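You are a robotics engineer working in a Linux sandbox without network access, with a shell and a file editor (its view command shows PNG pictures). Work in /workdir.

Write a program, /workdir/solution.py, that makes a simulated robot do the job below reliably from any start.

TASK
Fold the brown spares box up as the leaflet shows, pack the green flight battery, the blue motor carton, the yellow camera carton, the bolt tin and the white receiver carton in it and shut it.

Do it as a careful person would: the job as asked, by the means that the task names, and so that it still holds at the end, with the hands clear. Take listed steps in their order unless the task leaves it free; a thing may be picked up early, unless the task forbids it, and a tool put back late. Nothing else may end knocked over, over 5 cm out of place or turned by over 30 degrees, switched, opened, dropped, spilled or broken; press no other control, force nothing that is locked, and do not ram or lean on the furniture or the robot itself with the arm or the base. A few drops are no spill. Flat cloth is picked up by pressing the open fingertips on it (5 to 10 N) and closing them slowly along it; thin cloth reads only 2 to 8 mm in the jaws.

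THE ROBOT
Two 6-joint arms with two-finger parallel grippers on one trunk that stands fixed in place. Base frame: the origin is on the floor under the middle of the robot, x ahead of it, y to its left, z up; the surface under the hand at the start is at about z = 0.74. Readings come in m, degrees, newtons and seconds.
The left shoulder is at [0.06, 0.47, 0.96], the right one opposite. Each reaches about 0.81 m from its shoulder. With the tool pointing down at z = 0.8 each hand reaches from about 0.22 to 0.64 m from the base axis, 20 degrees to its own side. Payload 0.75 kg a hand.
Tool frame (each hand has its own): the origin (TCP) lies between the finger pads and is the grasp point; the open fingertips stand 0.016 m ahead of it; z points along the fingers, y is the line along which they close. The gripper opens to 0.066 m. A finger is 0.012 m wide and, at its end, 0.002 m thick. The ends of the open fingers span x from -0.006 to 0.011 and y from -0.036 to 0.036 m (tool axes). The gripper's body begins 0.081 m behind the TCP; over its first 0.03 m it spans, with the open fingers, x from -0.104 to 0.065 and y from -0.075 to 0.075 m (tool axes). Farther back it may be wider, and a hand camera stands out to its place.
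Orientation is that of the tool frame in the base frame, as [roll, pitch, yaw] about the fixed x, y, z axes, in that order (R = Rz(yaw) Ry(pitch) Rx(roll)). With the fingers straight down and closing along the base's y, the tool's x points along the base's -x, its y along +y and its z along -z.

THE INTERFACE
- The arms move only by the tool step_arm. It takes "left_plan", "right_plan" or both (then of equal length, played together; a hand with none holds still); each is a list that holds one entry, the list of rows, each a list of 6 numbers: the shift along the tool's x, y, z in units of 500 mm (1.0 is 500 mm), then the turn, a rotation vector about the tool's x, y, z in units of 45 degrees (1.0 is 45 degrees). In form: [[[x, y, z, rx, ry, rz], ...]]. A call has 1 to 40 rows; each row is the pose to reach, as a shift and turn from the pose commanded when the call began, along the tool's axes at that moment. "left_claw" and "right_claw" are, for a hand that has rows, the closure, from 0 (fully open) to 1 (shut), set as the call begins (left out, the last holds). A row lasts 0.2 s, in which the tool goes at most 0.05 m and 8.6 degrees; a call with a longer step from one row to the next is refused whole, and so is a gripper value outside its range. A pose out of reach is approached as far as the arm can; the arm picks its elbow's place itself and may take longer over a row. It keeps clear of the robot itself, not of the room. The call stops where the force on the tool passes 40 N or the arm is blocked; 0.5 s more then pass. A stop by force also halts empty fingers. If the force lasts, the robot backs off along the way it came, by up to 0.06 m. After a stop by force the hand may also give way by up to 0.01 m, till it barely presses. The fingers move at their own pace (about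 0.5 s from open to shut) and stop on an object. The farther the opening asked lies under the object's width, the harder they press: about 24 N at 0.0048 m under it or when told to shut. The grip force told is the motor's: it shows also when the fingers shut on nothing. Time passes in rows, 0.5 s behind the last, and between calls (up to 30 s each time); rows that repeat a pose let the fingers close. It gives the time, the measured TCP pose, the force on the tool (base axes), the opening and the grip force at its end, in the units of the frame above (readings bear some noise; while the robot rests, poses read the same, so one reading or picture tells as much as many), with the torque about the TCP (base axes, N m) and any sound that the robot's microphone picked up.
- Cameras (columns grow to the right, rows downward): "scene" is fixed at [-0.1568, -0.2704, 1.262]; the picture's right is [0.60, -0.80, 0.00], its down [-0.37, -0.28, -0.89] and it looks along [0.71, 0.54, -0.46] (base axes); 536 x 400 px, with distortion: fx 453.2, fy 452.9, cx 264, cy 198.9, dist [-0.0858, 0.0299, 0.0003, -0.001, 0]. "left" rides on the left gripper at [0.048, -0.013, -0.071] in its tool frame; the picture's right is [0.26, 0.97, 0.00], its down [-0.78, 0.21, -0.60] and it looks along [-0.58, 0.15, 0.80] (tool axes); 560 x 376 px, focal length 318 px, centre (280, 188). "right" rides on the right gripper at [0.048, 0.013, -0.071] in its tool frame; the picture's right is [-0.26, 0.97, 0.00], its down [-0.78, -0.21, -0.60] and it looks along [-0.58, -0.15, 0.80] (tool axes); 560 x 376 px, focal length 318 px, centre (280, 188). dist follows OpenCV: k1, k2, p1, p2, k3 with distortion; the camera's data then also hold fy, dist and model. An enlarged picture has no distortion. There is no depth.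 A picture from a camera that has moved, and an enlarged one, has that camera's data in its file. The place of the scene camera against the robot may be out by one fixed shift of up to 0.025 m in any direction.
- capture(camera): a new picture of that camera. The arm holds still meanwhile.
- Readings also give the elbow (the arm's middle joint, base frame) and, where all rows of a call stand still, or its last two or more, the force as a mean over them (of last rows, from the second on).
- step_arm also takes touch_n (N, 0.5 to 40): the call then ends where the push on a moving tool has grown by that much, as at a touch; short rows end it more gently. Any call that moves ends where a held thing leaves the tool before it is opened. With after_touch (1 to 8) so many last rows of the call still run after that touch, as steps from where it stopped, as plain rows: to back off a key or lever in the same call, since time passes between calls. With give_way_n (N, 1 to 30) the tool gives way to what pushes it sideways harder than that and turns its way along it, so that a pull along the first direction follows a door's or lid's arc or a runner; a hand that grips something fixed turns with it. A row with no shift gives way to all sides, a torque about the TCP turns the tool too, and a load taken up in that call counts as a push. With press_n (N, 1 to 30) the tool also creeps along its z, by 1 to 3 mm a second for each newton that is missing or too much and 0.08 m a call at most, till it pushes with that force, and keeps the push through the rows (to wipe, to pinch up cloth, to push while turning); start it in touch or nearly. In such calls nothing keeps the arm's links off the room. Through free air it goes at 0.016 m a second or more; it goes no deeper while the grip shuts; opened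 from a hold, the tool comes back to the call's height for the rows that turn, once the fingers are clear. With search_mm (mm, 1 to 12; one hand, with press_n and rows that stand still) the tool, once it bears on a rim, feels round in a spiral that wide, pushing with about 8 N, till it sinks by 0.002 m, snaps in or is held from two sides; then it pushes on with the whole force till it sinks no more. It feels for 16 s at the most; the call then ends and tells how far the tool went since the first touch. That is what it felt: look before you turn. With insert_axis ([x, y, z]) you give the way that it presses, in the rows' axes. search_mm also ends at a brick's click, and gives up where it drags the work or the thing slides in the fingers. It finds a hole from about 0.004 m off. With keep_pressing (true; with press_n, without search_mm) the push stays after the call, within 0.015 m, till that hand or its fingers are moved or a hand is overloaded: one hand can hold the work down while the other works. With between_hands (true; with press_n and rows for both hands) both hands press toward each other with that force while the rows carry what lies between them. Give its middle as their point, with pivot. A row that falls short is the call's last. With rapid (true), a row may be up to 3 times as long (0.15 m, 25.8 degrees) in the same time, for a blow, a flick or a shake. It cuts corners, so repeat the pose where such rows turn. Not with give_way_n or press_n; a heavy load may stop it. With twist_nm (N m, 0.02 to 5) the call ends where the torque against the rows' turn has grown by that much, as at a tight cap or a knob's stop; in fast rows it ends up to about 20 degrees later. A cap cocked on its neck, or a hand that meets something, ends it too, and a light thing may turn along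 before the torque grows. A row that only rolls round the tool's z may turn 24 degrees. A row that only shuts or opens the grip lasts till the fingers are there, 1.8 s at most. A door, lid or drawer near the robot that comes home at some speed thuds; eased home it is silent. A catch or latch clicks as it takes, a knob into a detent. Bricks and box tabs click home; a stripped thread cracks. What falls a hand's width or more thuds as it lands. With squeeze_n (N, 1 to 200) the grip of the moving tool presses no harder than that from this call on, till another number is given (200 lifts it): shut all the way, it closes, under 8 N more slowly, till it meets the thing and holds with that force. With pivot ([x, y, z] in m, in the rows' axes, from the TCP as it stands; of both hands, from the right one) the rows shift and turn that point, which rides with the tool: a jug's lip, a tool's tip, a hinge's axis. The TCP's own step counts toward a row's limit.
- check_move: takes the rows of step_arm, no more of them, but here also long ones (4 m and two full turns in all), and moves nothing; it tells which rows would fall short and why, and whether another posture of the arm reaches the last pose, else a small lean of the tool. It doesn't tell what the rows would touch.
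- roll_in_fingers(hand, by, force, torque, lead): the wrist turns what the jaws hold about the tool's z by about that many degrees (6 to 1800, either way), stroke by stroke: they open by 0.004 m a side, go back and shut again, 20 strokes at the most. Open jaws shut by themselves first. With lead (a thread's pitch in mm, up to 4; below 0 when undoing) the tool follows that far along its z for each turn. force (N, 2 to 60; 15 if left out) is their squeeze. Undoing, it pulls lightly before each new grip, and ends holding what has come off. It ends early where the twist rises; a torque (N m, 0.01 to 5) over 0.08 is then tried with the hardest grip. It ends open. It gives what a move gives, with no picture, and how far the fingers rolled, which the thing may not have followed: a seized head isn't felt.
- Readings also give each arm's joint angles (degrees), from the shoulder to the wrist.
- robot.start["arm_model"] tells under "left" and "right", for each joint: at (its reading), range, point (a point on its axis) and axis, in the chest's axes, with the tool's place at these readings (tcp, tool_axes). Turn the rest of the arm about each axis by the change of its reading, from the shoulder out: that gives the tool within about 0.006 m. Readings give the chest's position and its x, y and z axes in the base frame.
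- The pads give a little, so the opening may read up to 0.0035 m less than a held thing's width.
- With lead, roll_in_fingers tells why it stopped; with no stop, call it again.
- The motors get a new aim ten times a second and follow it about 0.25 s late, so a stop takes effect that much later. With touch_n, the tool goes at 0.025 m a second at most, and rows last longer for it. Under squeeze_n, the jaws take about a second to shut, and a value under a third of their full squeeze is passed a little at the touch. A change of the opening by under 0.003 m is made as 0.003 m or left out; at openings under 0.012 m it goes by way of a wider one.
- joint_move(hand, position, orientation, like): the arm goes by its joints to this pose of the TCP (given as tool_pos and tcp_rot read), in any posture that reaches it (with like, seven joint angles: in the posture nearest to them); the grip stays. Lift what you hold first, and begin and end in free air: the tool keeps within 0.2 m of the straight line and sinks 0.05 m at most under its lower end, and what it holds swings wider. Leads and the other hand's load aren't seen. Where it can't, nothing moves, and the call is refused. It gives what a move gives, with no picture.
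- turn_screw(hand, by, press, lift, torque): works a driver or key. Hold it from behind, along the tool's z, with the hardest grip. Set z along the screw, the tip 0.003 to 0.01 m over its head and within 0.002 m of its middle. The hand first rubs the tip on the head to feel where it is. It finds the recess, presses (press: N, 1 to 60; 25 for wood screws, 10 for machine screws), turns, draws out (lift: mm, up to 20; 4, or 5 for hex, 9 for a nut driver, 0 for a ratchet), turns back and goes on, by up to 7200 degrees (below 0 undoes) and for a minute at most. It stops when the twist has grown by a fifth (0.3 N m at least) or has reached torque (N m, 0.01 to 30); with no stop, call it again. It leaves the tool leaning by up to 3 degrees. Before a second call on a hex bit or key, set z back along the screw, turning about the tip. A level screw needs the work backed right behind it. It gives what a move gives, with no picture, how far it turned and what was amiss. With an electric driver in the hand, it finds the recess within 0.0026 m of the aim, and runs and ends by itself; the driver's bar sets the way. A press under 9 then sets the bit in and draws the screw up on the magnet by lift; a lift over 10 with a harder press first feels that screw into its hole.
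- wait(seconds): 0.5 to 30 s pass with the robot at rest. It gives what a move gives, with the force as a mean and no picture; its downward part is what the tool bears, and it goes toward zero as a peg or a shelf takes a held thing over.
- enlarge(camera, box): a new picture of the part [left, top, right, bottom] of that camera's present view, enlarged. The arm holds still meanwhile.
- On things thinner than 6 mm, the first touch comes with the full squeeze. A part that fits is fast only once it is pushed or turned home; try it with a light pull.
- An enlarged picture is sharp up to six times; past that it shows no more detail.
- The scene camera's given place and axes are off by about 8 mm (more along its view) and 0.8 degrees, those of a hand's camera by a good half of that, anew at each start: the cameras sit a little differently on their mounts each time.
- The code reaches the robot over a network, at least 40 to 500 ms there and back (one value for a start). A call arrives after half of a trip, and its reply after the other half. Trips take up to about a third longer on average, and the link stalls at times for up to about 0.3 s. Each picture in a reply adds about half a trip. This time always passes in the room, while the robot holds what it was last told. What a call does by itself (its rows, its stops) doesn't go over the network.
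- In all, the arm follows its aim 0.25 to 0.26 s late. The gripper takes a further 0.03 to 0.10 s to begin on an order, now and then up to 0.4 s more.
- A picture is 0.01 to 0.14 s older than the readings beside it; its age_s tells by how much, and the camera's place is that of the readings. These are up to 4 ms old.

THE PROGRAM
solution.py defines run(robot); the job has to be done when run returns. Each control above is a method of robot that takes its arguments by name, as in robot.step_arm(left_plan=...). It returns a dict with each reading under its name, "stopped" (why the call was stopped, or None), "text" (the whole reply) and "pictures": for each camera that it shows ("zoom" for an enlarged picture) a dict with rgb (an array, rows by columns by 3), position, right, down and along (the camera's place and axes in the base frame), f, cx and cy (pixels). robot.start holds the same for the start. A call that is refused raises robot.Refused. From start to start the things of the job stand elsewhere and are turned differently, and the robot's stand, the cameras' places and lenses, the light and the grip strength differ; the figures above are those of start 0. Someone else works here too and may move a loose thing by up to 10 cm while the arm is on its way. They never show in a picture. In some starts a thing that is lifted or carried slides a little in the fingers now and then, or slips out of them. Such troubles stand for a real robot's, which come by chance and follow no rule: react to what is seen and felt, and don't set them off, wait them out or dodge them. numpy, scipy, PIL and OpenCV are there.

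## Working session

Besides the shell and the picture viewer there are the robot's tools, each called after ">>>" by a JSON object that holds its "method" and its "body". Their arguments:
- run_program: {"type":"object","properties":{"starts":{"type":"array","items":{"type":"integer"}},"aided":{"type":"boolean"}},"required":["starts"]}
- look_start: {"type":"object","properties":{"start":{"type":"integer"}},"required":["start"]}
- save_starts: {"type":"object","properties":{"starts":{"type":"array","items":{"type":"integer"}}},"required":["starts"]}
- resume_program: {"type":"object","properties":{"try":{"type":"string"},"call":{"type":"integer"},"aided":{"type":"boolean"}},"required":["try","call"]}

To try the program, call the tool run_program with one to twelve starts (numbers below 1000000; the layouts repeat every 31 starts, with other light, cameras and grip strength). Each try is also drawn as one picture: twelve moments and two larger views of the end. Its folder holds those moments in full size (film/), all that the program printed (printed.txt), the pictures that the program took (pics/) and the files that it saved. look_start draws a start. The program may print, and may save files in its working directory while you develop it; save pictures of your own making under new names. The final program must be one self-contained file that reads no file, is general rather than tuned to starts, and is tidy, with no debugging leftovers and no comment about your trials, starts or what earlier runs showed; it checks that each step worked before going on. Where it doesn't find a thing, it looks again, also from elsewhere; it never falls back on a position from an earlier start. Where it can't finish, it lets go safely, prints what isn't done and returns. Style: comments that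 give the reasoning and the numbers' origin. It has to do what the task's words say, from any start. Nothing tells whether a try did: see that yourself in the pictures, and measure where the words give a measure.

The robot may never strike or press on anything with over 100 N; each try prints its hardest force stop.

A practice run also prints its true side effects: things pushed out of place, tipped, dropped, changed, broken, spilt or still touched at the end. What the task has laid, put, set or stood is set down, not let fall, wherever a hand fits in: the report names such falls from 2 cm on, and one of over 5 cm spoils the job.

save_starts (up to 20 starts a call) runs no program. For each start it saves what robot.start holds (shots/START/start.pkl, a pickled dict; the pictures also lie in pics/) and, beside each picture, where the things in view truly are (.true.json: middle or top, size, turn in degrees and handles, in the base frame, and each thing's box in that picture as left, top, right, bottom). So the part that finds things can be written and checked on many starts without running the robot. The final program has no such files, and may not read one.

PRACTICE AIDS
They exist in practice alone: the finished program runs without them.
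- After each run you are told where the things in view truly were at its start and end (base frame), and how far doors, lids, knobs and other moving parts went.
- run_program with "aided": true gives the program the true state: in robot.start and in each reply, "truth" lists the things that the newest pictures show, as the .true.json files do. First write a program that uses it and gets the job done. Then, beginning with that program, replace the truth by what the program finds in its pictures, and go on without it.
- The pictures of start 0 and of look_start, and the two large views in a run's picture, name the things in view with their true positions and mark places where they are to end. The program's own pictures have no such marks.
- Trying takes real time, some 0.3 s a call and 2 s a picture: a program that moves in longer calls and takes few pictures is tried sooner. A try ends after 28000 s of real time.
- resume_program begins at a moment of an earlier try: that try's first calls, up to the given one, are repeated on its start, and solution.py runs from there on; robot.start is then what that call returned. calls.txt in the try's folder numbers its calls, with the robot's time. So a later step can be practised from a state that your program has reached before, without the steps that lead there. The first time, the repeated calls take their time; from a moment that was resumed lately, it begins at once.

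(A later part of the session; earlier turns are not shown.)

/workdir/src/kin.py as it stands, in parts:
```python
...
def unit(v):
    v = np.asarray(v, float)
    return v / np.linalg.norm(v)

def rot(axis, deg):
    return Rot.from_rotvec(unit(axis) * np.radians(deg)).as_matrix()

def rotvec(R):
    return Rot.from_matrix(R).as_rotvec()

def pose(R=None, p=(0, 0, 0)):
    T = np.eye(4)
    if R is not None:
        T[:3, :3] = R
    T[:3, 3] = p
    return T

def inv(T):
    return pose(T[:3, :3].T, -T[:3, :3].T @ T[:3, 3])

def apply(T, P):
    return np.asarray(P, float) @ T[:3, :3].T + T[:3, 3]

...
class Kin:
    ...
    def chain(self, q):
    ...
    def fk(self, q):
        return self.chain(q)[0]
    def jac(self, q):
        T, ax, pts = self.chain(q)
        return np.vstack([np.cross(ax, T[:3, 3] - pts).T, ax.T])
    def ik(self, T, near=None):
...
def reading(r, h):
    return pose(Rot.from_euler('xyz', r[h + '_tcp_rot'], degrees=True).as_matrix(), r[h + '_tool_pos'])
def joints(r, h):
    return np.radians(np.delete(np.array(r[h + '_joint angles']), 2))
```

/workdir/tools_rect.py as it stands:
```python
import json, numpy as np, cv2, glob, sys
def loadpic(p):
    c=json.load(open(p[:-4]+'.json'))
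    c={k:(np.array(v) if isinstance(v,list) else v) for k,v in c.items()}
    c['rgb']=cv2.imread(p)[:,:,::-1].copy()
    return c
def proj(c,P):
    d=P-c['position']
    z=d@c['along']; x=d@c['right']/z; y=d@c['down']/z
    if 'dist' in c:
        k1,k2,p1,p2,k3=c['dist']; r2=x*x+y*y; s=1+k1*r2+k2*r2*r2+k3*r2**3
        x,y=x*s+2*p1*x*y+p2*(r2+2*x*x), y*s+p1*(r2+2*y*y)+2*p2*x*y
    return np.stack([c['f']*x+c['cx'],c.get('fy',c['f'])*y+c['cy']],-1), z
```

```bash
cd /workdir; cat > build.py <<'E'
import sys,re
# usage: build.py part1.py part2.py ... -> solution.py
out=[]
for f in sys.argv[1:]:
    t=open(f).read()
    t=re.sub(r'(?m)^from \w+ import \*.*\n','',t)
    out.append(t)
open('/workdir/solution.py','w').write('\n\n'.join(out))
E
cat > exp/e1.py <<'E'
from kin import *
import pickle
def aim_cam(h, c, tgt, yawdir):
    # tool pose whose camera at c looks at tgt
    s=1 if h=='left' else -1
    right=unit([0.26*s,0.97,0]); along=unit([-0.58,0.15*s,0.80]); along=unit(along-right*(along@right)); Rc=np.c_[right,np.cross(along,right),along]
    z=unit(tgt-c); y=unit(yawdir-z*(yawdir@z)); Rw=np.c_[np.cross(y,z),y,z]
    R=Rw@Rc.T
    return pose(R,c-R@np.array([0.048,-0.013*s,-0.071]))
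def run(robot):
    st=robot.start; rng=np.random.default_rng(1)
    K={h:Kin(h,st) for h in ('left','right')}
    cmd={h:reading(st,h) for h in K}
    log=[('start',{h:cmd[h].copy() for h in K},{k:v for k,v in st.items() if k!='pictures'})]
    tr={t['name']:t for t in st['truth']}; B=pose(rot([0,0,1],tr['brown spares box']['yaw']),tr['brown spares box']['centre'])
    def mv(h,T,**kw):
        q0=K[h].ik(cmd[h]); q1=K[h].ik(T,q0)
        for n in range(1,41):
            Ts=[cmd[h]]+[K[h].fk(q0+(q1-q0)*k/n) for k in range(1,n+1)]
            if all(np.linalg.norm(a[:3,3]-b[:3,3])<0.045 and np.linalg.norm(rotvec(a[:3,:3].T@b[:3,:3]))<np.radians(8) for a,b in zip(Ts,Ts[1:])): break
        Ts=Ts[1:]+[T]*2
        rows=[]
        for X in Ts:
            D=inv(cmd[h])@X; rows.append(list(np.r_[D[:3,3]/0.5,np.degrees(rotvec(D[:3,:3]))/45]))
        r=robot.step_arm(**{h+'_plan':[rows]},**kw); cmd[h]=T
        log.append((h,{x:cmd[x].copy() for x in K},{k:v for k,v in r.items() if k!='pictures'}))
        if r['stopped']: print(r['stopped'])
        return r
    for h in ('left','right'):
        o='right' if h=='left' else 'left'
        mv(o,K[o].fk(np.radians([-10,0,80,0,90,0])))
        n=0
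        while n<16:
            tgt=apply(B,[0,rng.uniform(0,0.2),0])
            c=tgt+[rng.uniform(-0.2,0.1),rng.uniform(-0.25,0.25),rng.uniform(0.2,0.35)]
            a=rng.uniform(-2,2)
            T=aim_cam(h,c,tgt,np.array([np.cos(a),np.sin(a),0]))
            q=K[h].ik(T)
            if q is None or T[2,2]>-0.55 or T[2,3]<0.86 or T[0,3]>0.52 or T[0,3]<0.28 or np.any(q<K[h].lim[:,0]+0.2) or np.any(q>K[h].lim[:,1]-0.2) or q[4]<0.3 or abs(q[3])>1.4 or q[2]<0.4: continue
            mv(h,T); n+=1
            r=robot.capture(camera=h)
            log.append(('pic',h,r['pictures'][h],{k:v for k,v in r.items() if k!='pictures'}))
            for j in range(3):
                dq=np.radians(rng.normal(0,1.5,6))
                mv(h,K[h].fk(q+dq))
    pickle.dump(log,open('log.pkl','wb'))
E
python3 build.py src/kin.py exp/e1.py
```

```text
(no output)
```

>>> {"method": "run_program", "body": {"starts": [17,22], "aided": true}}

```text
start 17: the program ran to its end; ended at 238 s after 162 calls; force stops 0; side effects: none; picture: runs/006_start17/film.png
truly, at the start (base frame, m): brown spares box middle [0.461, 0.203, 0.741], turned -178.0 degrees; green flight battery middle [0.488, -0.212, 0.76], turned -82.0 degrees; brown spares box inside top [0.461, 0.202, 0.743], turned -178.0 degrees; blue motor carton middle [0.357, -0.211, 0.759], turned -81.0 degrees; yellow camera carton middle [0.427, -0.255, 0.759], turned -90.0 degrees; bolt tin middle [0.554, -0.253, 0.756], turned -85.0 degrees; white receiver carton middle [0.592, -0.185, 0.756], turned -91.0 degrees; picking board middle [0.475, -0.225, 0.743], turned -85.0 degrees; brown spares box lid flap middle [0.471, -0.133, 0.741], turned to 0.0 degrees (shut 90.0, open 0.0); brown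 spares box right lid wing middle [0.356, -0.033, 0.741], turned to 0.0 degrees (shut 90.0, open 0.0); brown spares box right back ear middle [0.342, 0.083, 0.741], turned to 0.0 degrees (shut 90.0, open 0.0); brown spares box lid middle [0.468, -0.026, 0.741], turned to 0.0 degrees (shut 90.0, open 0.0); video goggles middle [0.464, -0.44, 0.766], turned -90.0 degrees; brown spares box right side middle [0.338, 0.2, 0.741], turned to 0.0 degrees (shut 90.0, open 0.0); purple antenna middle [0.589, -0.41, 0.773], turned -90.0 degrees; brown spares box back wall middle [0.464, 0.086, 0.741], turned to -0.0 degrees (shut 90.0, open 0.0)
truly, at the end (base frame, m): brown spares box middle [0.461, 0.203, 0.741], turned -178.0 degrees; green flight battery middle [0.488, -0.212, 0.76], turned -82.0 degrees; brown spares box inside top [0.461, 0.202, 0.743], turned -178.0 degrees; blue motor carton middle [0.357, -0.211, 0.759], turned -81.0 degrees; yellow camera carton middle [0.427, -0.255, 0.759], turned -90.0 degrees; bolt tin middle [0.554, -0.253, 0.756], turned -85.0 degrees; white receiver carton middle [0.592, -0.185, 0.756], turned -91.0 degrees; brown spares box back wall middle [0.464, 0.086, 0.741], turned to -0.0 degrees (shut 90.0, open 0.0); brown spares box right back ear middle [0.342, 0.083, 0.741], turned to 0.0 degrees (shut 90.0, open 0.0); brown spares box lid middle [0.468, -0.026, 0.741], turned to 0.0 degrees (shut 90.0, open 0.0); brown spares box right lid wing middle [0.356, -0.033, 0.741], turned to 0.0 degrees (shut 90.0, open 0.0); brown spares box right side middle [0.338, 0.2, 0.741], turned to 0.0 degrees (shut 90.0, open 0.0); brown spares box lid flap middle [0.471, -0.133, 0.741], turned to 0.0 degrees (shut 90.0, open 0.0); brown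 spares box left lid wing middle [0.58, -0.026, 0.741], turned to 0.0 degrees (shut 90.0, open 0.0); brown spares box left back ear middle [0.586, 0.091, 0.741], turned to 0.0 degrees (shut 90.0, open 0.0); brown spares box left side middle [0.583, 0.207, 0.741], turned to 0.0 degrees (shut 90.0, open 0.0)
truly, parts that move: brown spares box lid flap turns from 90 (shut) to 0 (open) degrees: 0 at the start, 0 to 0 on the way, 0 at the end; brown spares box right lid wing turns from 90 (shut) to 0 (open) degrees: 0 at the start, 0 to 0 on the way, 0 at the end; brown spares box right back ear turns from 90 (shut) to 0 (open) degrees: 0 at the start, 0 to 0 on the way, 0 at the end; brown spares box lid turns from 90 (shut) to 0 (open) degrees: 0 at the start, 0 to 0 on the way, 0 at the end; brown spares box right side turns from 90 (shut) to 0 (open) degrees: 0 at the start, 0 to 0 on the way, 0 at the end; brown spares box back wall turns from 90 (shut) to 0 (open) degrees: -0 at the start, -0 to -0 on the way, -0 at the end; brown spares box right front ear turns from 90 (shut) to 0 (open) degrees: -0 at the start, -0 to -0 on the way, -0 at the end; brown spares box left lid wing turns from 90 (shut) to 0 (open) degrees: 0 at the start, 0 to 0 on the way, 0 at the end

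start 22: the program ran to its end; ended at 237 s after 162 calls; force stops 0; side effects: none; picture: runs/006_start22/film.png
truly, at the start (base frame, m): brown spares box middle [0.469, 0.218, 0.741], turned -175.0 degrees; green flight battery middle [0.491, -0.273, 0.76], turned -80.0 degrees; brown spares box inside top [0.469, 0.216, 0.743], turned -175.0 degrees; blue motor carton middle [0.361, -0.277, 0.759], turned -79.0 degrees; yellow camera carton middle [0.432, -0.319, 0.759], turned -88.0 degrees; bolt tin middle [0.558, -0.312, 0.756], turned -83.0 degrees; white receiver carton middle [0.594, -0.243, 0.756], turned -89.0 degrees; brown spares box right back ear middle [0.357, 0.092, 0.741], turned to 0.0 degrees (shut 90.0, open 0.0); brown spares box right lid wing middle [0.376, -0.023, 0.741], turned to 0.0 degrees (shut 90.0, open 0.0); brown spares box right side middle [0.347, 0.208, 0.741], turned to 0.0 degrees (shut 90.0, open 0.0); brown spares box back wall middle [0.478, 0.101, 0.741], turned to -0.0 degrees (shut 90.0, open 0.0); brown spares box lid middle [0.487, -0.011, 0.741], turned to 0.0 degrees (shut 90.0, open 0.0); picking board middle [0.479, -0.287, 0.743], turned -83.0 degrees; brown spares box lid flap middle [0.496, -0.118, 0.741], turned to 0.0 degrees (shut 90.0, open 0.0); brown spares box right front ear middle [0.338, 0.325, 0.741], turned to -0.0 degrees (shut 90.0, open 0.0); brown spares box left back ear middle [0.6, 0.111, 0.741], turned to 0.0 degrees (shut 90.0, open 0.0)
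truly, at the end (base frame, m): brown spares box middle [0.469, 0.218, 0.741], turned -175.0 degrees; green flight battery middle [0.491, -0.273, 0.76], turned -80.0 degrees; brown spares box inside top [0.469, 0.216, 0.743], turned -175.0 degrees; blue motor carton middle [0.361, -0.277, 0.759], turned -79.0 degrees; yellow camera carton middle [0.432, -0.319, 0.759], turned -88.0 degrees; bolt tin middle [0.558, -0.312, 0.756], turned -83.0 degrees; white receiver carton middle [0.594, -0.243, 0.756], turned -89.0 degrees; brown spares box right lid wing middle [0.376, -0.023, 0.741], turned to 0.0 degrees (shut 90.0, open 0.0); brown spares box right back ear middle [0.357, 0.092, 0.741], turned to 0.0 degrees (shut 90.0, open 0.0); brown spares box back wall middle [0.478, 0.101, 0.741], turned to -0.0 degrees (shut 90.0, open 0.0); brown spares box lid middle [0.487, -0.011, 0.741], turned to 0.0 degrees (shut 90.0, open 0.0); brown spares box right side middle [0.347, 0.208, 0.741], turned to 0.0 degrees (shut 90.0, open 0.0); brown spares box lid flap middle [0.496, -0.118, 0.741], turned to 0.0 degrees (shut 90.0, open 0.0); brown spares box left lid wing middle [0.599, -0.005, 0.741], turned to 0.0 degrees (shut 90.0, open 0.0); brown spares box left back ear middle [0.6, 0.111, 0.741], turned to 0.0 degrees (shut 90.0, open 0.0); folded orange t-shirt middle [0.443, 0.582, 0.771], turned -89.0 degrees
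truly, parts that move: brown spares box right back ear turns from 90 (shut) to 0 (open) degrees: 0 at the start, 0 to 0 on the way, 0 at the end; brown spares box right lid wing turns from 90 (shut) to 0 (open) degrees: 0 at the start, 0 to 0 on the way, 0 at the end; brown spares box right side turns from 90 (shut) to 0 (open) degrees: 0 at the start, 0 to 0 on the way, 0 at the end; brown spares box back wall turns from 90 (shut) to 0 (open) degrees: -0 at the start, -0 to -0 on the way, -0 at the end; brown spares box lid turns from 90 (shut) to 0 (open) degrees: 0 at the start, 0 to 0 on the way, 0 at the end; brown spares box lid flap turns from 90 (shut) to 0 (open) degrees: 0 at the start, 0 to 0 on the way, 0 at the end; brown spares box right front ear turns from 90 (shut) to 0 (open) degrees: -0 at the start, -0 to -0 on the way, -0 at the end; brown spares box left back ear turns from 90 (shut) to 0 (open) degrees: 0 at the start, 0 to 0 on the way, 0 at the end
```

```bash
cd /workdir; cat > an1.py <<'E'
import sys,pickle; sys.path.insert(0,'/workdir/src')
from kin import *
import matplotlib; 
E
python3 -c "import matplotlib" ; cat > an1.py <<'E'
import sys,pickle; sys.path.insert(0,'/workdir/src')
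from kin import *
np.set_printoptions(precision=2,suppress=True,linewidth=200)
for run in ['006_start17','006_start22']:
  log=pickle.load(open(f'/workdir/runs/{run}/log.pkl','rb'))
  st=log[0][2]
  for h in ('left','right'):
    k=Kin(h,st); rows=[]; qp=None
    for e in log[1:]:
        if e[0]!=h: continue
        qc=k.ik(e[1][h]); r=e[2]; q=joints(r,h); J=k.jac(q)
        tau=J.T@np.r_[r[h+'_mean force'],r[h+'_wrist_torque']]
        if qp is not None: rows.append((qc,q,tau,q-qp,qc-qcp))
        qp=q; qcp=qc
    qc,q,tau,dq,dqc=map(np.array,zip(*rows))
    # gravity regressors
    for j in range(6):
        G=[]
        for x in q:
            T,ax,pts=k.chain(x)
            def m(p): return np.cross(p-pts[j],[0,0,-1])@ax[j]
            g=[m(T[:3,3]),m(T[:3,3]+T[:3,0]*.1),m(pts[3]) if j<3 else 0,m(pts[2]) if j<2 else 0]
            G.append(g)
        G=np.array(G)
        e=np.degrees(qc-q)[:,j]
        A=np.c_[G,tau[:,j],np.ones(len(e))]; x=np.linalg.lstsq(A,e,rcond=None)[0]
        mv=np.abs(dq[:,j])>np.radians(0.25)
        A2=np.c_[G,np.sign(dq[:,j]),np.ones(len(e))]; x2=np.linalg.lstsq(A2[mv],e[mv],rcond=None)[0]
        print(run[-2:],h,j,'tau fit',x,'rms %.2f'%np.std(A@x-e),'kp %.0f'%(57.3/x[4]),'| sign fit',x2,'rms %.2f'%np.std((A2@x2-e)[mv]),mv.sum())
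E
python3 an1.py
```

```text
Traceback (most recent call last):
  File "<string>", line 1, in <module>
    import matplotlib
ModuleNotFoundError: No module named 'matplotlib'
Traceback (most recent call last):
  File "/workdir/an1.py", line 12, in <module>
    tau=J.T@np.r_[r[h+'_mean force'],r[h+'_wrist_torque']]
                  ~^^^^^^^^^^^^^^^^^
KeyError: 'left_mean force'
```

```bash
cd /workdir; sed -i "s/r\[h+'_mean force'\]/r[h+'_ft_force']/" an1.py; python3 an1.py
```

```text
17 left 0 tau fit [ 0.   -0.    0.    0.    0.02 -0.01] rms 0.68 kp 2319 | sign fit [ 0.    0.    0.    0.    0.22 -0.01] rms 0.71 53
17 left 1 tau fit [ 13.55  -7.66 -19.02  18.9   -0.12   1.64] rms 1.09 kp -479 | sign fit [ -7.24   3.96 -40.14  44.25   1.23  11.79] rms 0.82 35
17 left 2 tau fit [ 8.   -3.86 10.6   0.   -0.16 -4.27] rms 0.37 kp -362 | sign fit [ 5.64 -2.41 15.77  0.    0.54 -5.43] rms 0.31 54
17 left 3 tau fit [-508.94  296.96    0.      0.     -2.82   15.01] rms 43.83 kp -20 | sign fit [-541.42  329.77    0.      0.     -1.11   16.9 ] rms 44.03 50
17 left 4 tau fit [-1416.83   837.65     0.       0.       3.02    37.59] rms 43.36 kp 19 | sign fit [-1499.06   853.52     0.       0.       0.08    41.26] rms 43.42 49
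17 left 5 tau fit [ -0.   301.63  -0.     0.    18.51  -5.86] rms 47.25 kp 3 | sign fit [  0.   362.39  -0.     0.    -9.38  -5.2 ] rms 48.39 58
17 right 0 tau fit [ 0.    0.    0.    0.   -0.02 -0.06] rms 0.17 kp -2681 | sign fit [ 0.   -0.   -0.    0.    0.12 -0.05] rms 0.12 55
17 right 1 tau fit [ -6.46   3.1   16.34 -17.08  -0.35  -3.19] rms 0.82 kp -166 | sign fit [ 6.6  -3.18 -2.79 -2.73  1.14 -0.98] rms 0.23 37
17 right 2 tau fit [-10.4    5.14   0.9    0.    -0.1    2.14] rms 0.48 kp -593 | sign fit [-8.92  4.05  1.33  0.    0.25  1.83] rms 0.46 53
17 right 3 tau fit [ 5.53 -3.33  0.    0.   -0.02  0.37] rms 0.32 kp -2905 | sign fit [ 4.96 -2.65  0.    0.    0.14  0.41] rms 0.29 58
17 right 4 tau fit [ 0.71 -0.49  0.    0.   -0.01 -0.17] rms 0.30 kp -4787 | sign fit [ 0.9  -0.04 -0.    0.    0.14 -0.21] rms 0.27 55
17 right 5 tau fit [ 0.    1.79 -0.   -0.   -2.17 -0.04] rms 0.34 kp -26 | sign fit [-0.    1.3   0.    0.    0.18 -0.05] rms 0.30 55
22 left 0 tau fit [ 0.   -0.    0.    0.   -0.02  0.08] rms 0.22 kp -2428 | sign fit [0.   0.   0.   0.   0.16 0.1 ] rms 0.16 56
22 left 1 tau fit [ 9.9  -5.    1.21 -4.46 -0.28 -2.62] rms 0.79 kp -202 | sign fit [-5.08  0.15  5.22 -6.55  1.02  0.55] rms 0.28 37
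22 left 2 tau fit [-9.31  5.71  3.47 -0.   -0.1   0.37] rms 0.39 kp -589 | sign fit [-10.03   6.17   2.44   0.     0.3    0.73] rms 0.36 58
22 left 3 tau fit [ 2.28 -0.24  0.    0.   -0.28 -0.5 ] rms 0.35 kp -203 | sign fit [ 2.59 -0.59  0.    0.    0.14 -0.52] rms 0.34 55
22 left 4 tau fit [ 6.05 -3.82  0.    0.    0.05 -0.17] rms 0.33 kp 1251 | sign fit [ 6.19 -3.7  -0.    0.    0.24 -0.15] rms 0.23 58
22 left 5 tau fit [-0.   -5.49 -0.    0.   -2.64  0.25] rms 0.36 kp -22 | sign fit [-0.   -5.64  0.    0.    0.19  0.24] rms 0.34 53
22 right 0 tau fit [ 0. -0.  0.  0.  0. -0.] rms 0.17 kp 15458 | sign fit [ 0.   -0.   -0.    0.    0.13 -0.01] rms 0.12 56
22 right 1 tau fit [  3.72  -1.28  20.29 -20.76  -0.08  -8.58] rms 1.01 kp -723 | sign fit [ -5.38   2.75   7.64 -11.31   1.08  -0.82] rms 0.55 42
22 right 2 tau fit [-0.86  0.02 -4.1  -0.   -0.05  2.09] rms 0.74 kp -1079 | sign fit [-0.13 -1.21 -8.98 -0.    0.05  3.71] rms 0.75 55
22 right 3 tau fit [ 2.62 -2.03  0.    0.   -0.2   0.31] rms 0.24 kp -288 | sign fit [ 2.53 -1.93  0.    0.    0.13  0.34] rms 0.21 61
22 right 4 tau fit [-9.72  5.31 -0.    0.   -0.01  0.03] rms 0.42 kp -6615 | sign fit [-10.59   5.87  -0.     0.     0.03   0.06] rms 0.45 53
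22 right 5 tau fit [-0.    0.8   0.   -0.   -2.5  -0.14] rms 0.27 kp -23 | sign fit [ 0.    1.01  0.    0.    0.08 -0.1 ] rms 0.29 56
```

```bash
cd /workdir; cat > an1.py <<'E'
import sys,pickle; sys.path.insert(0,'/workdir/src')
from kin import *
np.set_printoptions(precision=1,suppress=True,linewidth=200)
for run in ['006_start22']:
  log=pickle.load(open(f'/workdir/runs/{run}/log.pkl','rb'))
  st=log[0][2]
  for h in ('right',):
    k=Kin(h,st); rows=[]; qp=joints(st,h)
    for e in log[1:]:
        if e[0]!=h: continue
        qc=k.ik(e[1][h]); r=e[2]; q=joints(r,h); J=k.jac(q)
        tau=J.T@np.r_[r[h+'_ft_force'],r[h+'_wrist_torque']]
        print('q',np.degrees(q).round(),'dq',np.degrees(q-qp),'e',np.degrees(qc-q),'tau',tau); qp=q
E
python3 an1.py | head -40; ls -la --time-style=full-iso runs/006*/log.pkl solution.py
```

```text
q [-10.   2.  80.   1.  90.  -0.] dq [-50.6  -5.1 -10.    0.7   6.4 -40.4] e [ 0.3 -1.6 -0.3 -0.8 -0.1  0.2] tau [ 0.3  2.   1.3  0.1 -0.3  0. ]
q [ 32.  50.  40.  38. 101.   4.] dq [ 42.   48.6 -40.   36.8  10.4   3.7] e [ 0.2  0.5 -0.8  0.3  0.4  0.3] tau [ 2.3  1.4  3.7 -0.4  3.9 -0. ]
q [ 33.  52.  41.  37. 101.   4.] dq [ 1.2  1.5  0.6 -0.3  0.5  0. ] e [ 0.4  0.6 -0.  -0.2  0.   0.1] tau [-0.2 -1.8 -1.2  0.5 -0.1 -0. ]
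q [ 34.  51.  37.  38. 104.   5.] dq [ 1.5 -0.3 -3.5  0.9  2.5  1.1] e [ 0.2 -0.4 -0.7  0.3  0.2  0.3] tau [ 1.7  1.8  2.9 -0.4  2.5 -0. ]
q [33. 51. 38. 35. 99.  4.] dq [-1.3  0.   0.1 -3.  -4.4 -1.1] e [ 0.1 -0.6 -1.   0.  -0.1  0.1] tau [ 0.2  0.6  0.4  0.   0.3 -0. ]
q [ 64.  28.  72. -30.  72. -45.] dq [ 30.5 -23.4  34.1 -65.  -27.2 -48.7] e [ 0.1 -2.2  0.7  0.2 -0.5 -0.1] tau [ 1.8 -0.3 -4.  -0.2 -3.1  0. ]
q [ 62.  27.  72. -28.  72. -47.] dq [-1.8 -0.8  0.2  1.4 -0.1 -1.9] e [-0.3 -2.1 -0.3  0.7  0.2 -0.6] tau [-0.1  2.2  0.8  0.2 -0.5  0. ]
q [ 62.  27.  75. -29.  72. -43.] dq [ 0.5  0.   3.  -0.9  0.3  4.4] e [ 0.1 -0.3  0.4  0.3 -0.2  0.2] tau [-0.8  0.7  1.3 -0.   0.6 -0. ]
q [ 64.  27.  71. -30.  75. -47.] dq [ 1.3 -0.1 -4.2 -1.2  2.7 -4.4] e [ 0.1 -1.8 -0.4  0.1 -0.1 -0.3] tau [-0.6  2.9  1.8  0.5 -0.1  0. ]
q [62. 47. 38. 12. 58. 98.] dq [ -1.3  20.1 -32.1  42.4 -16.6 144.9] e [-0.2  0.  -0.   0.7 -0.1  0.1] tau [ 1.4  2.3  4.6 -0.   3.9 -0.1]
q [60. 47. 39. 12. 58. 96.] dq [-2.6  0.1  0.3  0.5 -0.4 -1.4] e [-0.1 -0.9  1.2  0.4 -0.6 -0.2] tau [ 0.1 -2.5 -3.   0.2 -1.8 -0. ]
q [61. 47. 37. 10. 58. 99.] dq [ 1.5 -0.2 -2.1 -2.2  0.2  3. ] e [ 0.1 -0.5  0.9  0.2 -0.6 -0. ] tau [ 0.2  1.7  4.4 -0.1  3.9  0. ]
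q [59. 48. 33. 12. 58. 95.] dq [-2.3  0.7 -3.4  2.   0.4 -4.1] e [-0.1 -1.   2.   0.6 -1.4 -0.6] tau [ 0.2  1.1  2.2 -0.2  2.  -0. ]
q [ 59.  47.  53. -31.  78. -58.] dq [   0.4   -0.7   19.9  -43.6   19.5 -153.7] e [ 0.1 -2.6  1.1 -0.1 -0.3  0.1] tau [ 1.5 -0.5 -4.2 -0.3 -4.2  0. ]
q [ 58.  47.  55. -30.  77. -58.] dq [-1.4 -0.1  1.4  1.1 -0.6  0.6] e [-0.1 -1.   0.4  0.2 -0.1  0.3] tau [ 1.9 -1.1 -2.8 -0.1 -2.2 -0. ]
q [ 58.  45.  52. -32.  77. -59.] dq [ 0.3 -1.9 -3.1 -2.2  0.  -1.5] e [ 0.1 -2.7  0.3  0.1 -0.5  0. ] tau [-0.1  2.5  1.2  0.5 -0.1  0.1]
q [ 54.  44.  52. -31.  77. -60.] dq [-3.9 -0.8  0.8  1.1 -0.1 -0.3] e [-0.2 -2.8  1.2  0.3 -0.5 -0.1] tau [ 1.9  0.6 -2.4  0.1 -2.9 -0. ]
q [ 62.  44.  41.   2.  64. 112.] dq [  7.4  -0.1 -10.9  33.  -12.8 171.7] e [ 0.2 -0.3  0.1  0.4 -0.1  0.4] tau [-0.1 -2.5 -2.9 -0.  -1.7 -0. ]
q [ 62.  44.  41.  -1.  65. 112.] dq [ 0.6  0.   0.  -2.7  0.2  0. ] e [-0.  -2.   1.   0.4 -0.5 -0.5] tau [-0.5 -0.8 -3.2 -0.  -3.1  0.1]
q [ 61.  44.  43.   2.  66. 113.] dq [-1.1  0.   1.3  3.4  1.3  0.6] e [-0.1 -1.9  0.2  0.5  0.2  0. ] tau [-0.2 -1.3 -4.5 -0.1 -4.2 -0.1]
q [ 60.  44.  39.   2.  66. 113.] dq [-1.2 -0.3 -3.4  0.1  0.5  0.2] e [-0.1 -0.6  0.4  0.2 -0.3  0.1] tau [ 0.1  2.7  4.4 -0.1  3.3 -0. ]
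q [ 66.  43.  73.  -8.  20. 107.] dq [  5.6  -1.   34.  -10.1 -45.9  -5.7] e [ 0.1 -2.1  0.3  0.5 -0.4 -0.4] tau [-0.1  2.  -2.   0.  -1.3  0.1]
q [ 67.  41.  73. -11.  20. 108.] dq [ 1.8 -2.1  0.  -3.3 -0.7  0.9] e [ 0.1 -2.3  0.3  0.5 -0.4 -0.3] tau [ 0.3  1.8 -1.8 -0.  -1.1 -0. ]
q [ 67.  43.  73.  -8.  20. 109.] dq [-0.2  1.8 -0.3  2.9  0.5  1. ] e [-0.1  0.  -0.   1.3 -0.1 -0.5] tau [ 0.1  0.4  3.1  0.   1.6 -0.1]
q [ 68.  43.  78.  -7.  20. 107.] dq [ 0.4  0.   5.3  0.6 -0.2 -2. ] e [ 0.5 -2.4  0.9  0.2 -0.6  0.5] tau [ 0.3  1.  -2.8 -0.1 -1.6 -0.1]
q [ 45.  59.  29.  26.  68. 109.] dq [-22.5  16.4 -49.3  33.5  48.1   2. ] e [-0.1 -1.   2.   0.7 -1.2 -0.6] tau [ 1.7  2.1  4.  -0.2  4.1 -0.1]
q [ 46.  59.  32.  26.  66. 109.] dq [ 1.2 -0.3  3.4 -0.3 -2.2 -0.2] e [ 0.1 -2.7  1.3  0.5 -0.8 -0.6] tau [-2.7 -0.5 -3.3 -0.2 -3.9  0.1]
q [ 46.  58.  30.  24.  69. 109.] dq [ 0.  -0.5 -2.3 -1.2  3.2  0.1] e [-0.1 -2.3  0.9  0.1 -0.4 -0.3] tau [ 0.6  2.9  2.5 -0.2  1.4  0. ]
q [ 44.  59.  29.  26.  70. 108.] dq [-1.9  1.2 -0.8  1.4  0.4 -0.8] e [-0.   0.1 -0.2  0.2  0.1  0.1] tau [ 1.4  2.6  4.3 -0.3  4.2 -0.1]
q [44. 56. 41. 28. 81.  9.] dq [  0.   -3.7  12.    2.3  11.8 -99.3] e [-0.  -2.7  1.1  0.3 -0.1 -0.5] tau [-2.4 -0.8 -4.4 -0.1 -5.   0. ]
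q [45. 56. 45. 26. 80.  7.] dq [ 0.9 -0.2  3.8 -1.7 -0.9 -1.5] e [ 0.1 -2.   0.7  0.2 -0.4 -0.5] tau [-0.6  0.8 -1.  -0.  -1.6  0. ]
q [46. 55. 43. 30. 82.  7.] dq [ 0.2 -0.2 -2.   3.   1.1 -0.2] e [ 0.2 -1.8  0.9  0.5 -0.7 -0. ] tau [ 0.7  2.3  2.6 -0.5  1.5 -0. ]
q [43. 57. 43. 29. 81.  8.] dq [-2.4  1.6 -0.4 -0.3 -0.2  1.1] e [-0.2 -0.6  1.1  0.2 -0.7 -0.2] tau [ 1.7  1.9  4.4 -0.3  4.  -0. ]
q [49. 32. 65. 28. 66. 57.] dq [  6.2 -24.8  22.6  -0.8 -15.9  48.7] e [ 0.  -1.9  0.5  0.2 -0.2 -0. ] tau [-1.5  0.2 -3.8  0.3 -3.2  0. ]
q [48. 32. 66. 27. 67. 55.] dq [-1.8 -0.4  0.9 -1.3  1.4 -1.8] e [-0.  -2.   0.6  0.1 -0.5 -0.4] tau [-1.7 -0.2 -4.   0.3 -3.3  0.1]
q [47. 30. 64. 28. 65. 58.] dq [-0.9 -1.5 -2.7  1.  -1.9  2.4] e [-0.2 -2.  -0.2  0.4 -0.2 -0.1] tau [-0.5  1.  -0.3 -0.2 -0.5 -0. ]
q [47. 34. 65. 28. 66. 56.] dq [ 0.8  3.4  1.8  0.2  1.  -1.3] e [ 0.3  0.4  0.3  0.2 -0.   0.3] tau [-0.2 -1.6 -0.8  0.1  0.1 -0. ]
q [59. 42. 53. 25. 60. 49.] dq [ 11.4   8.3 -12.7  -3.2  -6.4  -6.9] e [-0.1 -0.1  0.3  0.7 -0.7 -0.8] tau [ 0.2  0.8  2.7 -0.3  2.3  0. ]
q [58. 42. 51. 24. 60. 50.] dq [-1.2 -0.1 -1.9 -1.3 -0.1  0.9] e [-0.2 -1.8  0.8  0.7 -0.3 -0.5] tau [ 0.3  2.9  3.1 -0.4  1.6 -0. ]
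q [56. 42. 53. 26. 60. 46.] dq [-1.9  0.1  2.4  1.9  0.3 -3.8] e [-0.1 -0.9  1.2  0.4 -0.1 -0.2] tau [ 0.1 -0.9 -1.4  0.2 -1.   0. ]
-rw-r--r-- 1 agent agent 21023607 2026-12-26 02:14:50.856303428 +0000 runs/006_start17/log.pkl
-rw-r--r-- 1 agent agent 21023022 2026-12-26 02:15:14.908303428 +0000 runs/006_start22/log.pkl
-rw-r--r-- 1 agent agent     5923 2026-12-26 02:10:00.034998661 +0000 solution.pyException ignored on flushing sys.stdout:
BrokenPipeError: [Errno 32] Broken pipe
```

```bash
cd /workdir; cat > an1.py <<'E'
import sys,pickle; sys.path.insert(0,'/workdir/src')
from kin import *
from scipy.optimize import least_squares
np.set_printoptions(precision=2,suppress=True,linewidth=200)
for run in ['006_start17','006_start22']:
  log=pickle.load(open(f'/workdir/runs/{run}/log.pkl','rb'))
  st=log[0][2]
  for h in ('left','right'):
    k=Kin(h,st); C=[];Q=[]
    for e in log[1:]:
        if e[0]!=h: continue
        C.append(e[1][h]); Q.append(k.ik(reading(e[2],h),joints(e[2],h)))
    Q=np.array(Q); T0=reading(st,h); dq=np.diff(Q,axis=0,prepend=[joints(st,h)])
    G=[]
    for x in Q:
        T,ax,pts=k.chain(x)
        G.append([[np.cross(p-pts[j],[0,0,-1])@ax[j] for p in (pts[2],pts[3],T[:3,3])] for j in range(6)])
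    G=np.array(G)
    mv=np.abs(dq)>np.radians(0.5); sg=np.sign(dq)
    def f(x,full=False):
        T1=pose(Rot.from_rotvec(np.radians(x[3:6])).as_matrix()@T0[:3,:3],T0[:3,3]+x[:3]/1000); E=T1@inv(T0)
        qc=np.array([ (lambda z: q if z is None else z)(k.ik(E@c,q)) for c,q in zip(C,Q)])
        e=np.degrees(qc-Q)
        pred=sg*x[6:12]
        pred[:,1]-=G[:,1,0]*x[12]+G[:,1,1]*x[13]+G[:,1,2]*x[14]
        pred[:,2]-=G[:,2,1]*x[15]+G[:,2,2]*x[16]
        pred[:,3]-=G[:,3,2]*x[17]; pred[:,4]-=G[:,4,2]*x[18]
        if full: return e-pred,T1
        return ((e-pred)*mv).ravel()
    s=least_squares(f,np.zeros(19),loss='soft_l1',f_scale=0.15)
    r,T1=f(s.x,True)
    print(run[-2:],h,'E',s.x[:6],Rot.from_matrix(T1[:3,:3]).as_euler('xyz',degrees=True),'fric',s.x[6:12],'g',s.x[12:],'mad',[round(float(np.median(np.abs(r[mv[:,j],j]))*1.5),2) for j in range(6)])
    if h=='right' and run[-2:]=='22':
        for i in range(24): print(np.degrees(dq[i]).round(1),(r[i]+sg[i]*s.x[6:12]).round(1))
E
python3 an1.py
```

```text
17 left E [-0.58  1.28  8.69 -1.02 -0.52 -0.  ] [-179.59    0.23  179.89] fric [0.15 1.11 0.47 0.1  0.18 0.14] g [2.93 0.75 1.22 0.22 0.45 2.98 1.17] mad [0.14, 0.13, 0.28, 0.15, 0.26, 0.22]
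17 right E [ 0.32  0.19  7.97  0.73 -0.92  0.02] [ 179.68    0.52 -179.88] fric [0.13 1.11 0.35 0.11 0.21 0.25] g [-2.51  3.79  0.54  2.13 -0.99  1.61  0.5 ] mad [0.12, 0.19, 0.4, 0.19, 0.18, 0.3]
22 left E [ 1.31 -1.09  9.69 -1.19 -0.85  0.02] [-179.41    0.45 -179.98] fric [0.17 1.   0.35 0.12 0.22 0.13] g [ 1.83 -0.28  1.87  3.24 -1.02  2.32  0.93] mad [0.09, 0.17, 0.21, 0.17, 0.16, 0.18]
22 right E [-0.27  0.11  6.77  0.53 -0.64 -0.13] [179.77   0.14 179.97] fric [0.12 1.14 0.29 0.13 0.08 0.09] g [ 3.11  2.77 -0.94  0.    0.76  1.45 -0.39] mad [0.09, 0.22, 0.46, 0.19, 0.37, 0.24]
[-50.5  -5.3  -9.9   0.7   6.4 -40.3] [-0.3 -1.2 -0.3 -0.1  0.1 -0.2]
[ 41.9  48.6 -39.9  36.8  10.4   3.7] [ 0.2  2.  -1.3  0.4  0.7  0.6]
[ 1.2  1.6  0.6 -0.3  0.4 -0.1] [ 0.3  2.  -0.5 -0.2  0.4  0.4]
[ 1.5 -0.4 -3.4  0.9  2.5  1.1] [ 0.2  1.2 -1.5  0.3  0.6  0.7]
[-1.3  0.   0.  -2.9 -4.4 -1. ] [ 0.1  0.9 -1.6 -0.   0.3  0.4]
[ 30.6 -23.4  34.1 -65.1 -27.1 -48.7] [ 0.1 -1.2  0.4  0.  -0.1 -0.1]
[-1.8 -0.8  0.2  1.4 -0.2 -1.9] [-0.2 -1.1 -0.7  0.5  0.7 -0.6]
[ 0.5  0.1  3.  -0.8  0.4  4.4] [0.1 0.6 0.  0.  0.1 0.2]
[ 1.3 -0.2 -4.2 -1.2  2.6 -4.5] [ 0.1 -0.7 -0.7 -0.2  0.3 -0.3]
[ -1.4  20.2 -32.1  42.3 -16.5 145. ] [-0.2  1.5 -0.9  0.2  0.4  0.2]
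[-2.6 -0.   0.4  0.5 -0.4 -1.4] [-0.   0.6  0.4 -0.1 -0.2  0.1]
[ 1.5 -0.2 -2.  -2.2 -0.   3. ] [ 0.2  1.1 -0.2 -0.3  0.1  0.2]
[-2.2  0.8 -3.6  1.9  0.6 -4.1] [-0.1  0.7  1.   0.2 -0.9 -0.3]
[   0.4   -0.7   19.8  -43.5   19.5 -153.8] [ 0.1 -1.2  0.7 -0.3  0.1 -0. ]
[-1.4 -0.1  1.5  1.2 -0.6  0.7] [-0.1  0.4 -0.1  0.1  0.2  0.2]
[ 0.3 -1.9 -3.2 -2.2 -0.  -1.6] [ 0.1 -1.3 -0.2  0.  -0.1 -0.1]
[-3.9 -0.8  1.   1.1 -0.3 -0.2] [-0.2 -1.5  0.6  0.2  0.1 -0.2]
[  7.5  -0.  -11.1  32.9 -12.6 171.7] [ 0.1  1.1 -0.6  0.1  0.4  0.5]
[ 0.5 -0.   0.1 -2.7  0.1 -0.1] [ 0.  -0.5  0.2  0.1 -0.  -0.4]
[-1.   0.1  1.2  3.4  1.4  0.7] [-0.1 -0.6 -0.4  0.1  0.6  0.1]
[-1.3 -0.3 -3.3  0.1  0.6  0.1] [ 0.   0.8 -0.4 -0.1  0.1  0.2]
[  5.6  -1.1  34.1 -10.3 -46.1  -5.5] [ 0.1 -1.  -0.  -0.1 -0.1 -0.1]
[ 1.8 -2.1 -0.  -3.3 -0.7  0.8] [ 0.  -1.2 -0.  -0.1 -0.1  0.1]
[-0.3  1.8 -0.3  3.1  0.5  0.9] [-0.2  1.1 -0.3  0.4  0.2  0. ]
```

```bash
cd /workdir; cat > an1.py <<'E'
import sys,pickle; sys.path.insert(0,'/workdir/src')
from kin import *
from scipy.optimize import least_squares
np.set_printoptions(precision=2,suppress=True,linewidth=200)
for hyp in (0,1,2):
 for run in ['006_start17','006_start22']:
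  log=pickle.load(open(f'/workdir/runs/{run}/log.pkl','rb'))
  st=log[0][2]
  for h in ('left','right'):
    k=Kin(h,st); C=[reading(st,h)];Q=[];M=[reading(st,h)]
    for e in log[1:]:
        if e[0]!=h: continue
        C.append(e[1][h]); Q.append(k.ik(reading(e[2],h),joints(e[2],h))); M.append(reading(e[2],h))
    Q=np.array(Q); T0=reading(st,h); dq=np.diff(Q,axis=0,prepend=[joints(st,h)])
    D=[inv(a)@b for a,b in zip(C,C[1:])]
    G=[]
    for x in Q:
        T,ax,pts=k.chain(x)
        G.append([[np.cross(p-pts[j],[0,0,-1])@ax[j] for p in (pts[2],pts[3],T[:3,3])] for j in range(6)])
    G=np.array(G)
    mv=np.abs(dq)>np.radians(0.5); sg=np.sign(dq)
    def f(x,full=False):
        T1=pose(Rot.from_rotvec(np.radians(x[3:6])).as_matrix()@T0[:3,:3],T0[:3,3]+x[:3]/1000); T=T1; CC=[]
        for d,m in zip(D,M):
            if hyp==0: T=T@d
            elif hyp==1: T=pose(m[:3,:3]@d[:3,:3]@m[:3,:3].T@T[:3,:3],T[:3,3]+m[:3,:3]@d[:3,3])
            elif hyp==2: T=pose(T[:3,:3]@d[:3,:3],T[:3,3]+m[:3,:3]@d[:3,3])
            CC.append(T)
        qc=np.array([ (lambda z: q+0.05 if z is None else z)(k.ik(c,q)) for c,q in zip(CC,Q)])
        e=np.degrees(qc-Q)
        pred=sg*x[6:12]
        pred[:,1]-=G[:,1,0]*x[12]+G[:,1,1]*x[13]+G[:,1,2]*x[14]
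        pred[:,2]-=G[:,2,1]*x[15]+G[:,2,2]*x[16]
        pred[:,3]-=G[:,3,2]*x[17]; pred[:,4]-=G[:,4,2]*x[18]
        if full: return e-pred,T1
        return ((e-pred)*mv).ravel()
    s=least_squares(f,np.zeros(19),loss='soft_l1',f_scale=0.15)
    r,T1=f(s.x,True)
    print(hyp,run[-2:],h,'E',s.x[:6],Rot.from_matrix(T1[:3,:3]).as_euler('xyz',degrees=True),'fric',s.x[6:12],'g',s.x[12:],'mad',[round(float(np.median(np.abs(r[mv[:,j],j]))*1.5),2) for j in range(6)])
E
python3 an1.py
```

```text
0 17 left E [-0.58  1.28  8.69 -1.02 -0.52 -0.  ] [-179.59    0.23  179.89] fric [0.15 1.11 0.47 0.1  0.18 0.14] g [2.93 0.75 1.22 0.22 0.45 2.98 1.17] mad [0.14, 0.13, 0.28, 0.15, 0.26, 0.22]
0 17 right E [ 0.32  0.19  7.97  0.73 -0.92  0.02] [ 179.68    0.52 -179.88] fric [0.13 1.11 0.35 0.11 0.21 0.25] g [-2.51  3.79  0.54  2.13 -0.99  1.61  0.5 ] mad [0.12, 0.19, 0.4, 0.19, 0.18, 0.3]
0 22 left E [ 1.31 -1.09  9.69 -1.19 -0.85  0.02] [-179.41    0.45 -179.98] fric [0.17 1.   0.35 0.12 0.22 0.13] g [ 1.83 -0.28  1.87  3.24 -1.02  2.32  0.93] mad [0.09, 0.17, 0.21, 0.17, 0.16, 0.18]
0 22 right E [-0.27  0.11  6.77  0.53 -0.64 -0.13] [179.77   0.14 179.97] fric [0.12 1.14 0.29 0.13 0.08 0.09] g [ 3.11  2.77 -0.94  0.    0.76  1.45 -0.39] mad [0.09, 0.22, 0.46, 0.19, 0.37, 0.24]
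1 17 left E [-2.96 -1.82 -0.37  0.23  0.15 -1.11] [179.17  -0.45 178.79] fric [ 0.17  2.18  0.38 -0.13  0.45  0.28] g [26.53 -6.51  1.36 -9.89  6.29 -2.27  0.01] mad [0.52, 1.11, 1.32, 1.51, 1.46, 1.25]
1 17 right E [-1.18 -0.61 -4.48  0.25  4.79  0.29] [-179.87   -5.19 -179.6 ] fric [ 0.11  1.   -0.31 -0.02  0.5   0.28] g [ 0.75  1.65  2.26 -0.85 -1.23 -0.37 -0.23] mad [0.33, 1.62, 2.56, 1.02, 1.94, 0.56]
1 22 left E [  4.5   -3.2  -23.96  -1.78  -2.74   0.81] [-178.8     2.33 -179.16] fric [0.16 0.92 0.29 0.41 0.54 0.23] g [ 7.73 -0.71 -3.23 -2.24 -0.39 -3.22 -7.99] mad [0.38, 0.74, 1.81, 1.94, 2.56, 1.21]
1 22 right E [  2.35  -3.72 -22.91   1.58   5.53   0.55] [ 178.67   -6.02 -179.26] fric [ 0.05  0.9  -0.12  0.25 -0.35  0.15] g [ 20.22 -20.93  11.28  16.35 -19.77  -1.47  17.56] mad [0.59, 1.11, 2.65, 1.84, 3.6, 2.0]
2 17 left E [ 1.63 -2.29 -1.61 -0.41 -0.05 -0.02] [179.81  -0.25 179.88] fric [0.16 1.16 0.3  0.11 0.2  0.14] g [ 17.82 -12.89   8.5   -1.72   0.13   0.99  -1.25] mad [0.17, 0.88, 1.16, 0.23, 0.67, 0.38]
2 17 right E [ 1.11  1.44 -6.42  0.22 -0.64  0.  ] [-179.82    0.24 -179.9 ] fric [ 0.17  1.13 -0.03  0.1   0.27  0.21] g [ 15.76 -15.7   12.39  18.02 -18.19   0.65   6.45] mad [0.42, 0.77, 1.64, 0.26, 0.47, 0.59]
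2 22 left E [  9.65  -7.25 -14.44  -0.9   -0.52   0.05] [-179.7     0.12 -179.95] fric [0.14 1.02 0.36 0.08 0.23 0.14] g [10.46 -7.86  4.57  8.67 -4.6   1.38  0.49] mad [0.15, 0.54, 0.35, 0.25, 0.76, 0.39]
2 22 right E [ 1.69 -6.12 -4.47 -0.95  0.19 -0.17] [-178.75   -0.69  179.92] fric [0.15 1.04 0.16 0.12 0.04 0.13] g [  6.52  -5.75   6.59   5.43 -10.77  -1.88   2.8 ] mad [0.15, 0.99, 1.35, 0.28, 0.9, 0.37]
```

```bash
cd /workdir; cat > an2.py <<'E'
import sys,pickle,cv2; sys.path.insert(0,'/workdir/src')
from kin import *
from tools_rect import *
log=pickle.load(open(f'/workdir/runs/006_start17/log.pkl','rb'))
P=[e for e in log if e[0]=='pic']
W=np.zeros((188*4,280*5,3),np.uint8)
for i,e in enumerate(P[:10]+P[16:26]):
    W[(i//5)*188:(i//5+1)*188,(i%5)*280:(i%5+1)*280]=cv2.resize(e[2]['rgb'],(280,188),interpolation=cv2.INTER_AREA)
cv2.imwrite('m0.png',W[:,:,::-1])
E
python3 an2.py
cat > exp/e2.py <<'E'
from kin import *
import pickle
def run(robot):
    st=robot.start
    robot.joint_move(hand='left',position=[0.3,0.65,1.1],orientation=[180,0,180])
    out=[robot.capture(camera='scene')['pictures']['scene']]
    for y in range(130,340,65):
        for x in range(130,340,100):
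            out.append(robot.enlarge(camera='scene',box=[x,y,x+110,y+82])['pictures']['zoom'])
    pickle.dump(out,open('log.pkl','wb'))
E
python3 build.py src/kin.py exp/e2.py
```

```text
(no output)
```

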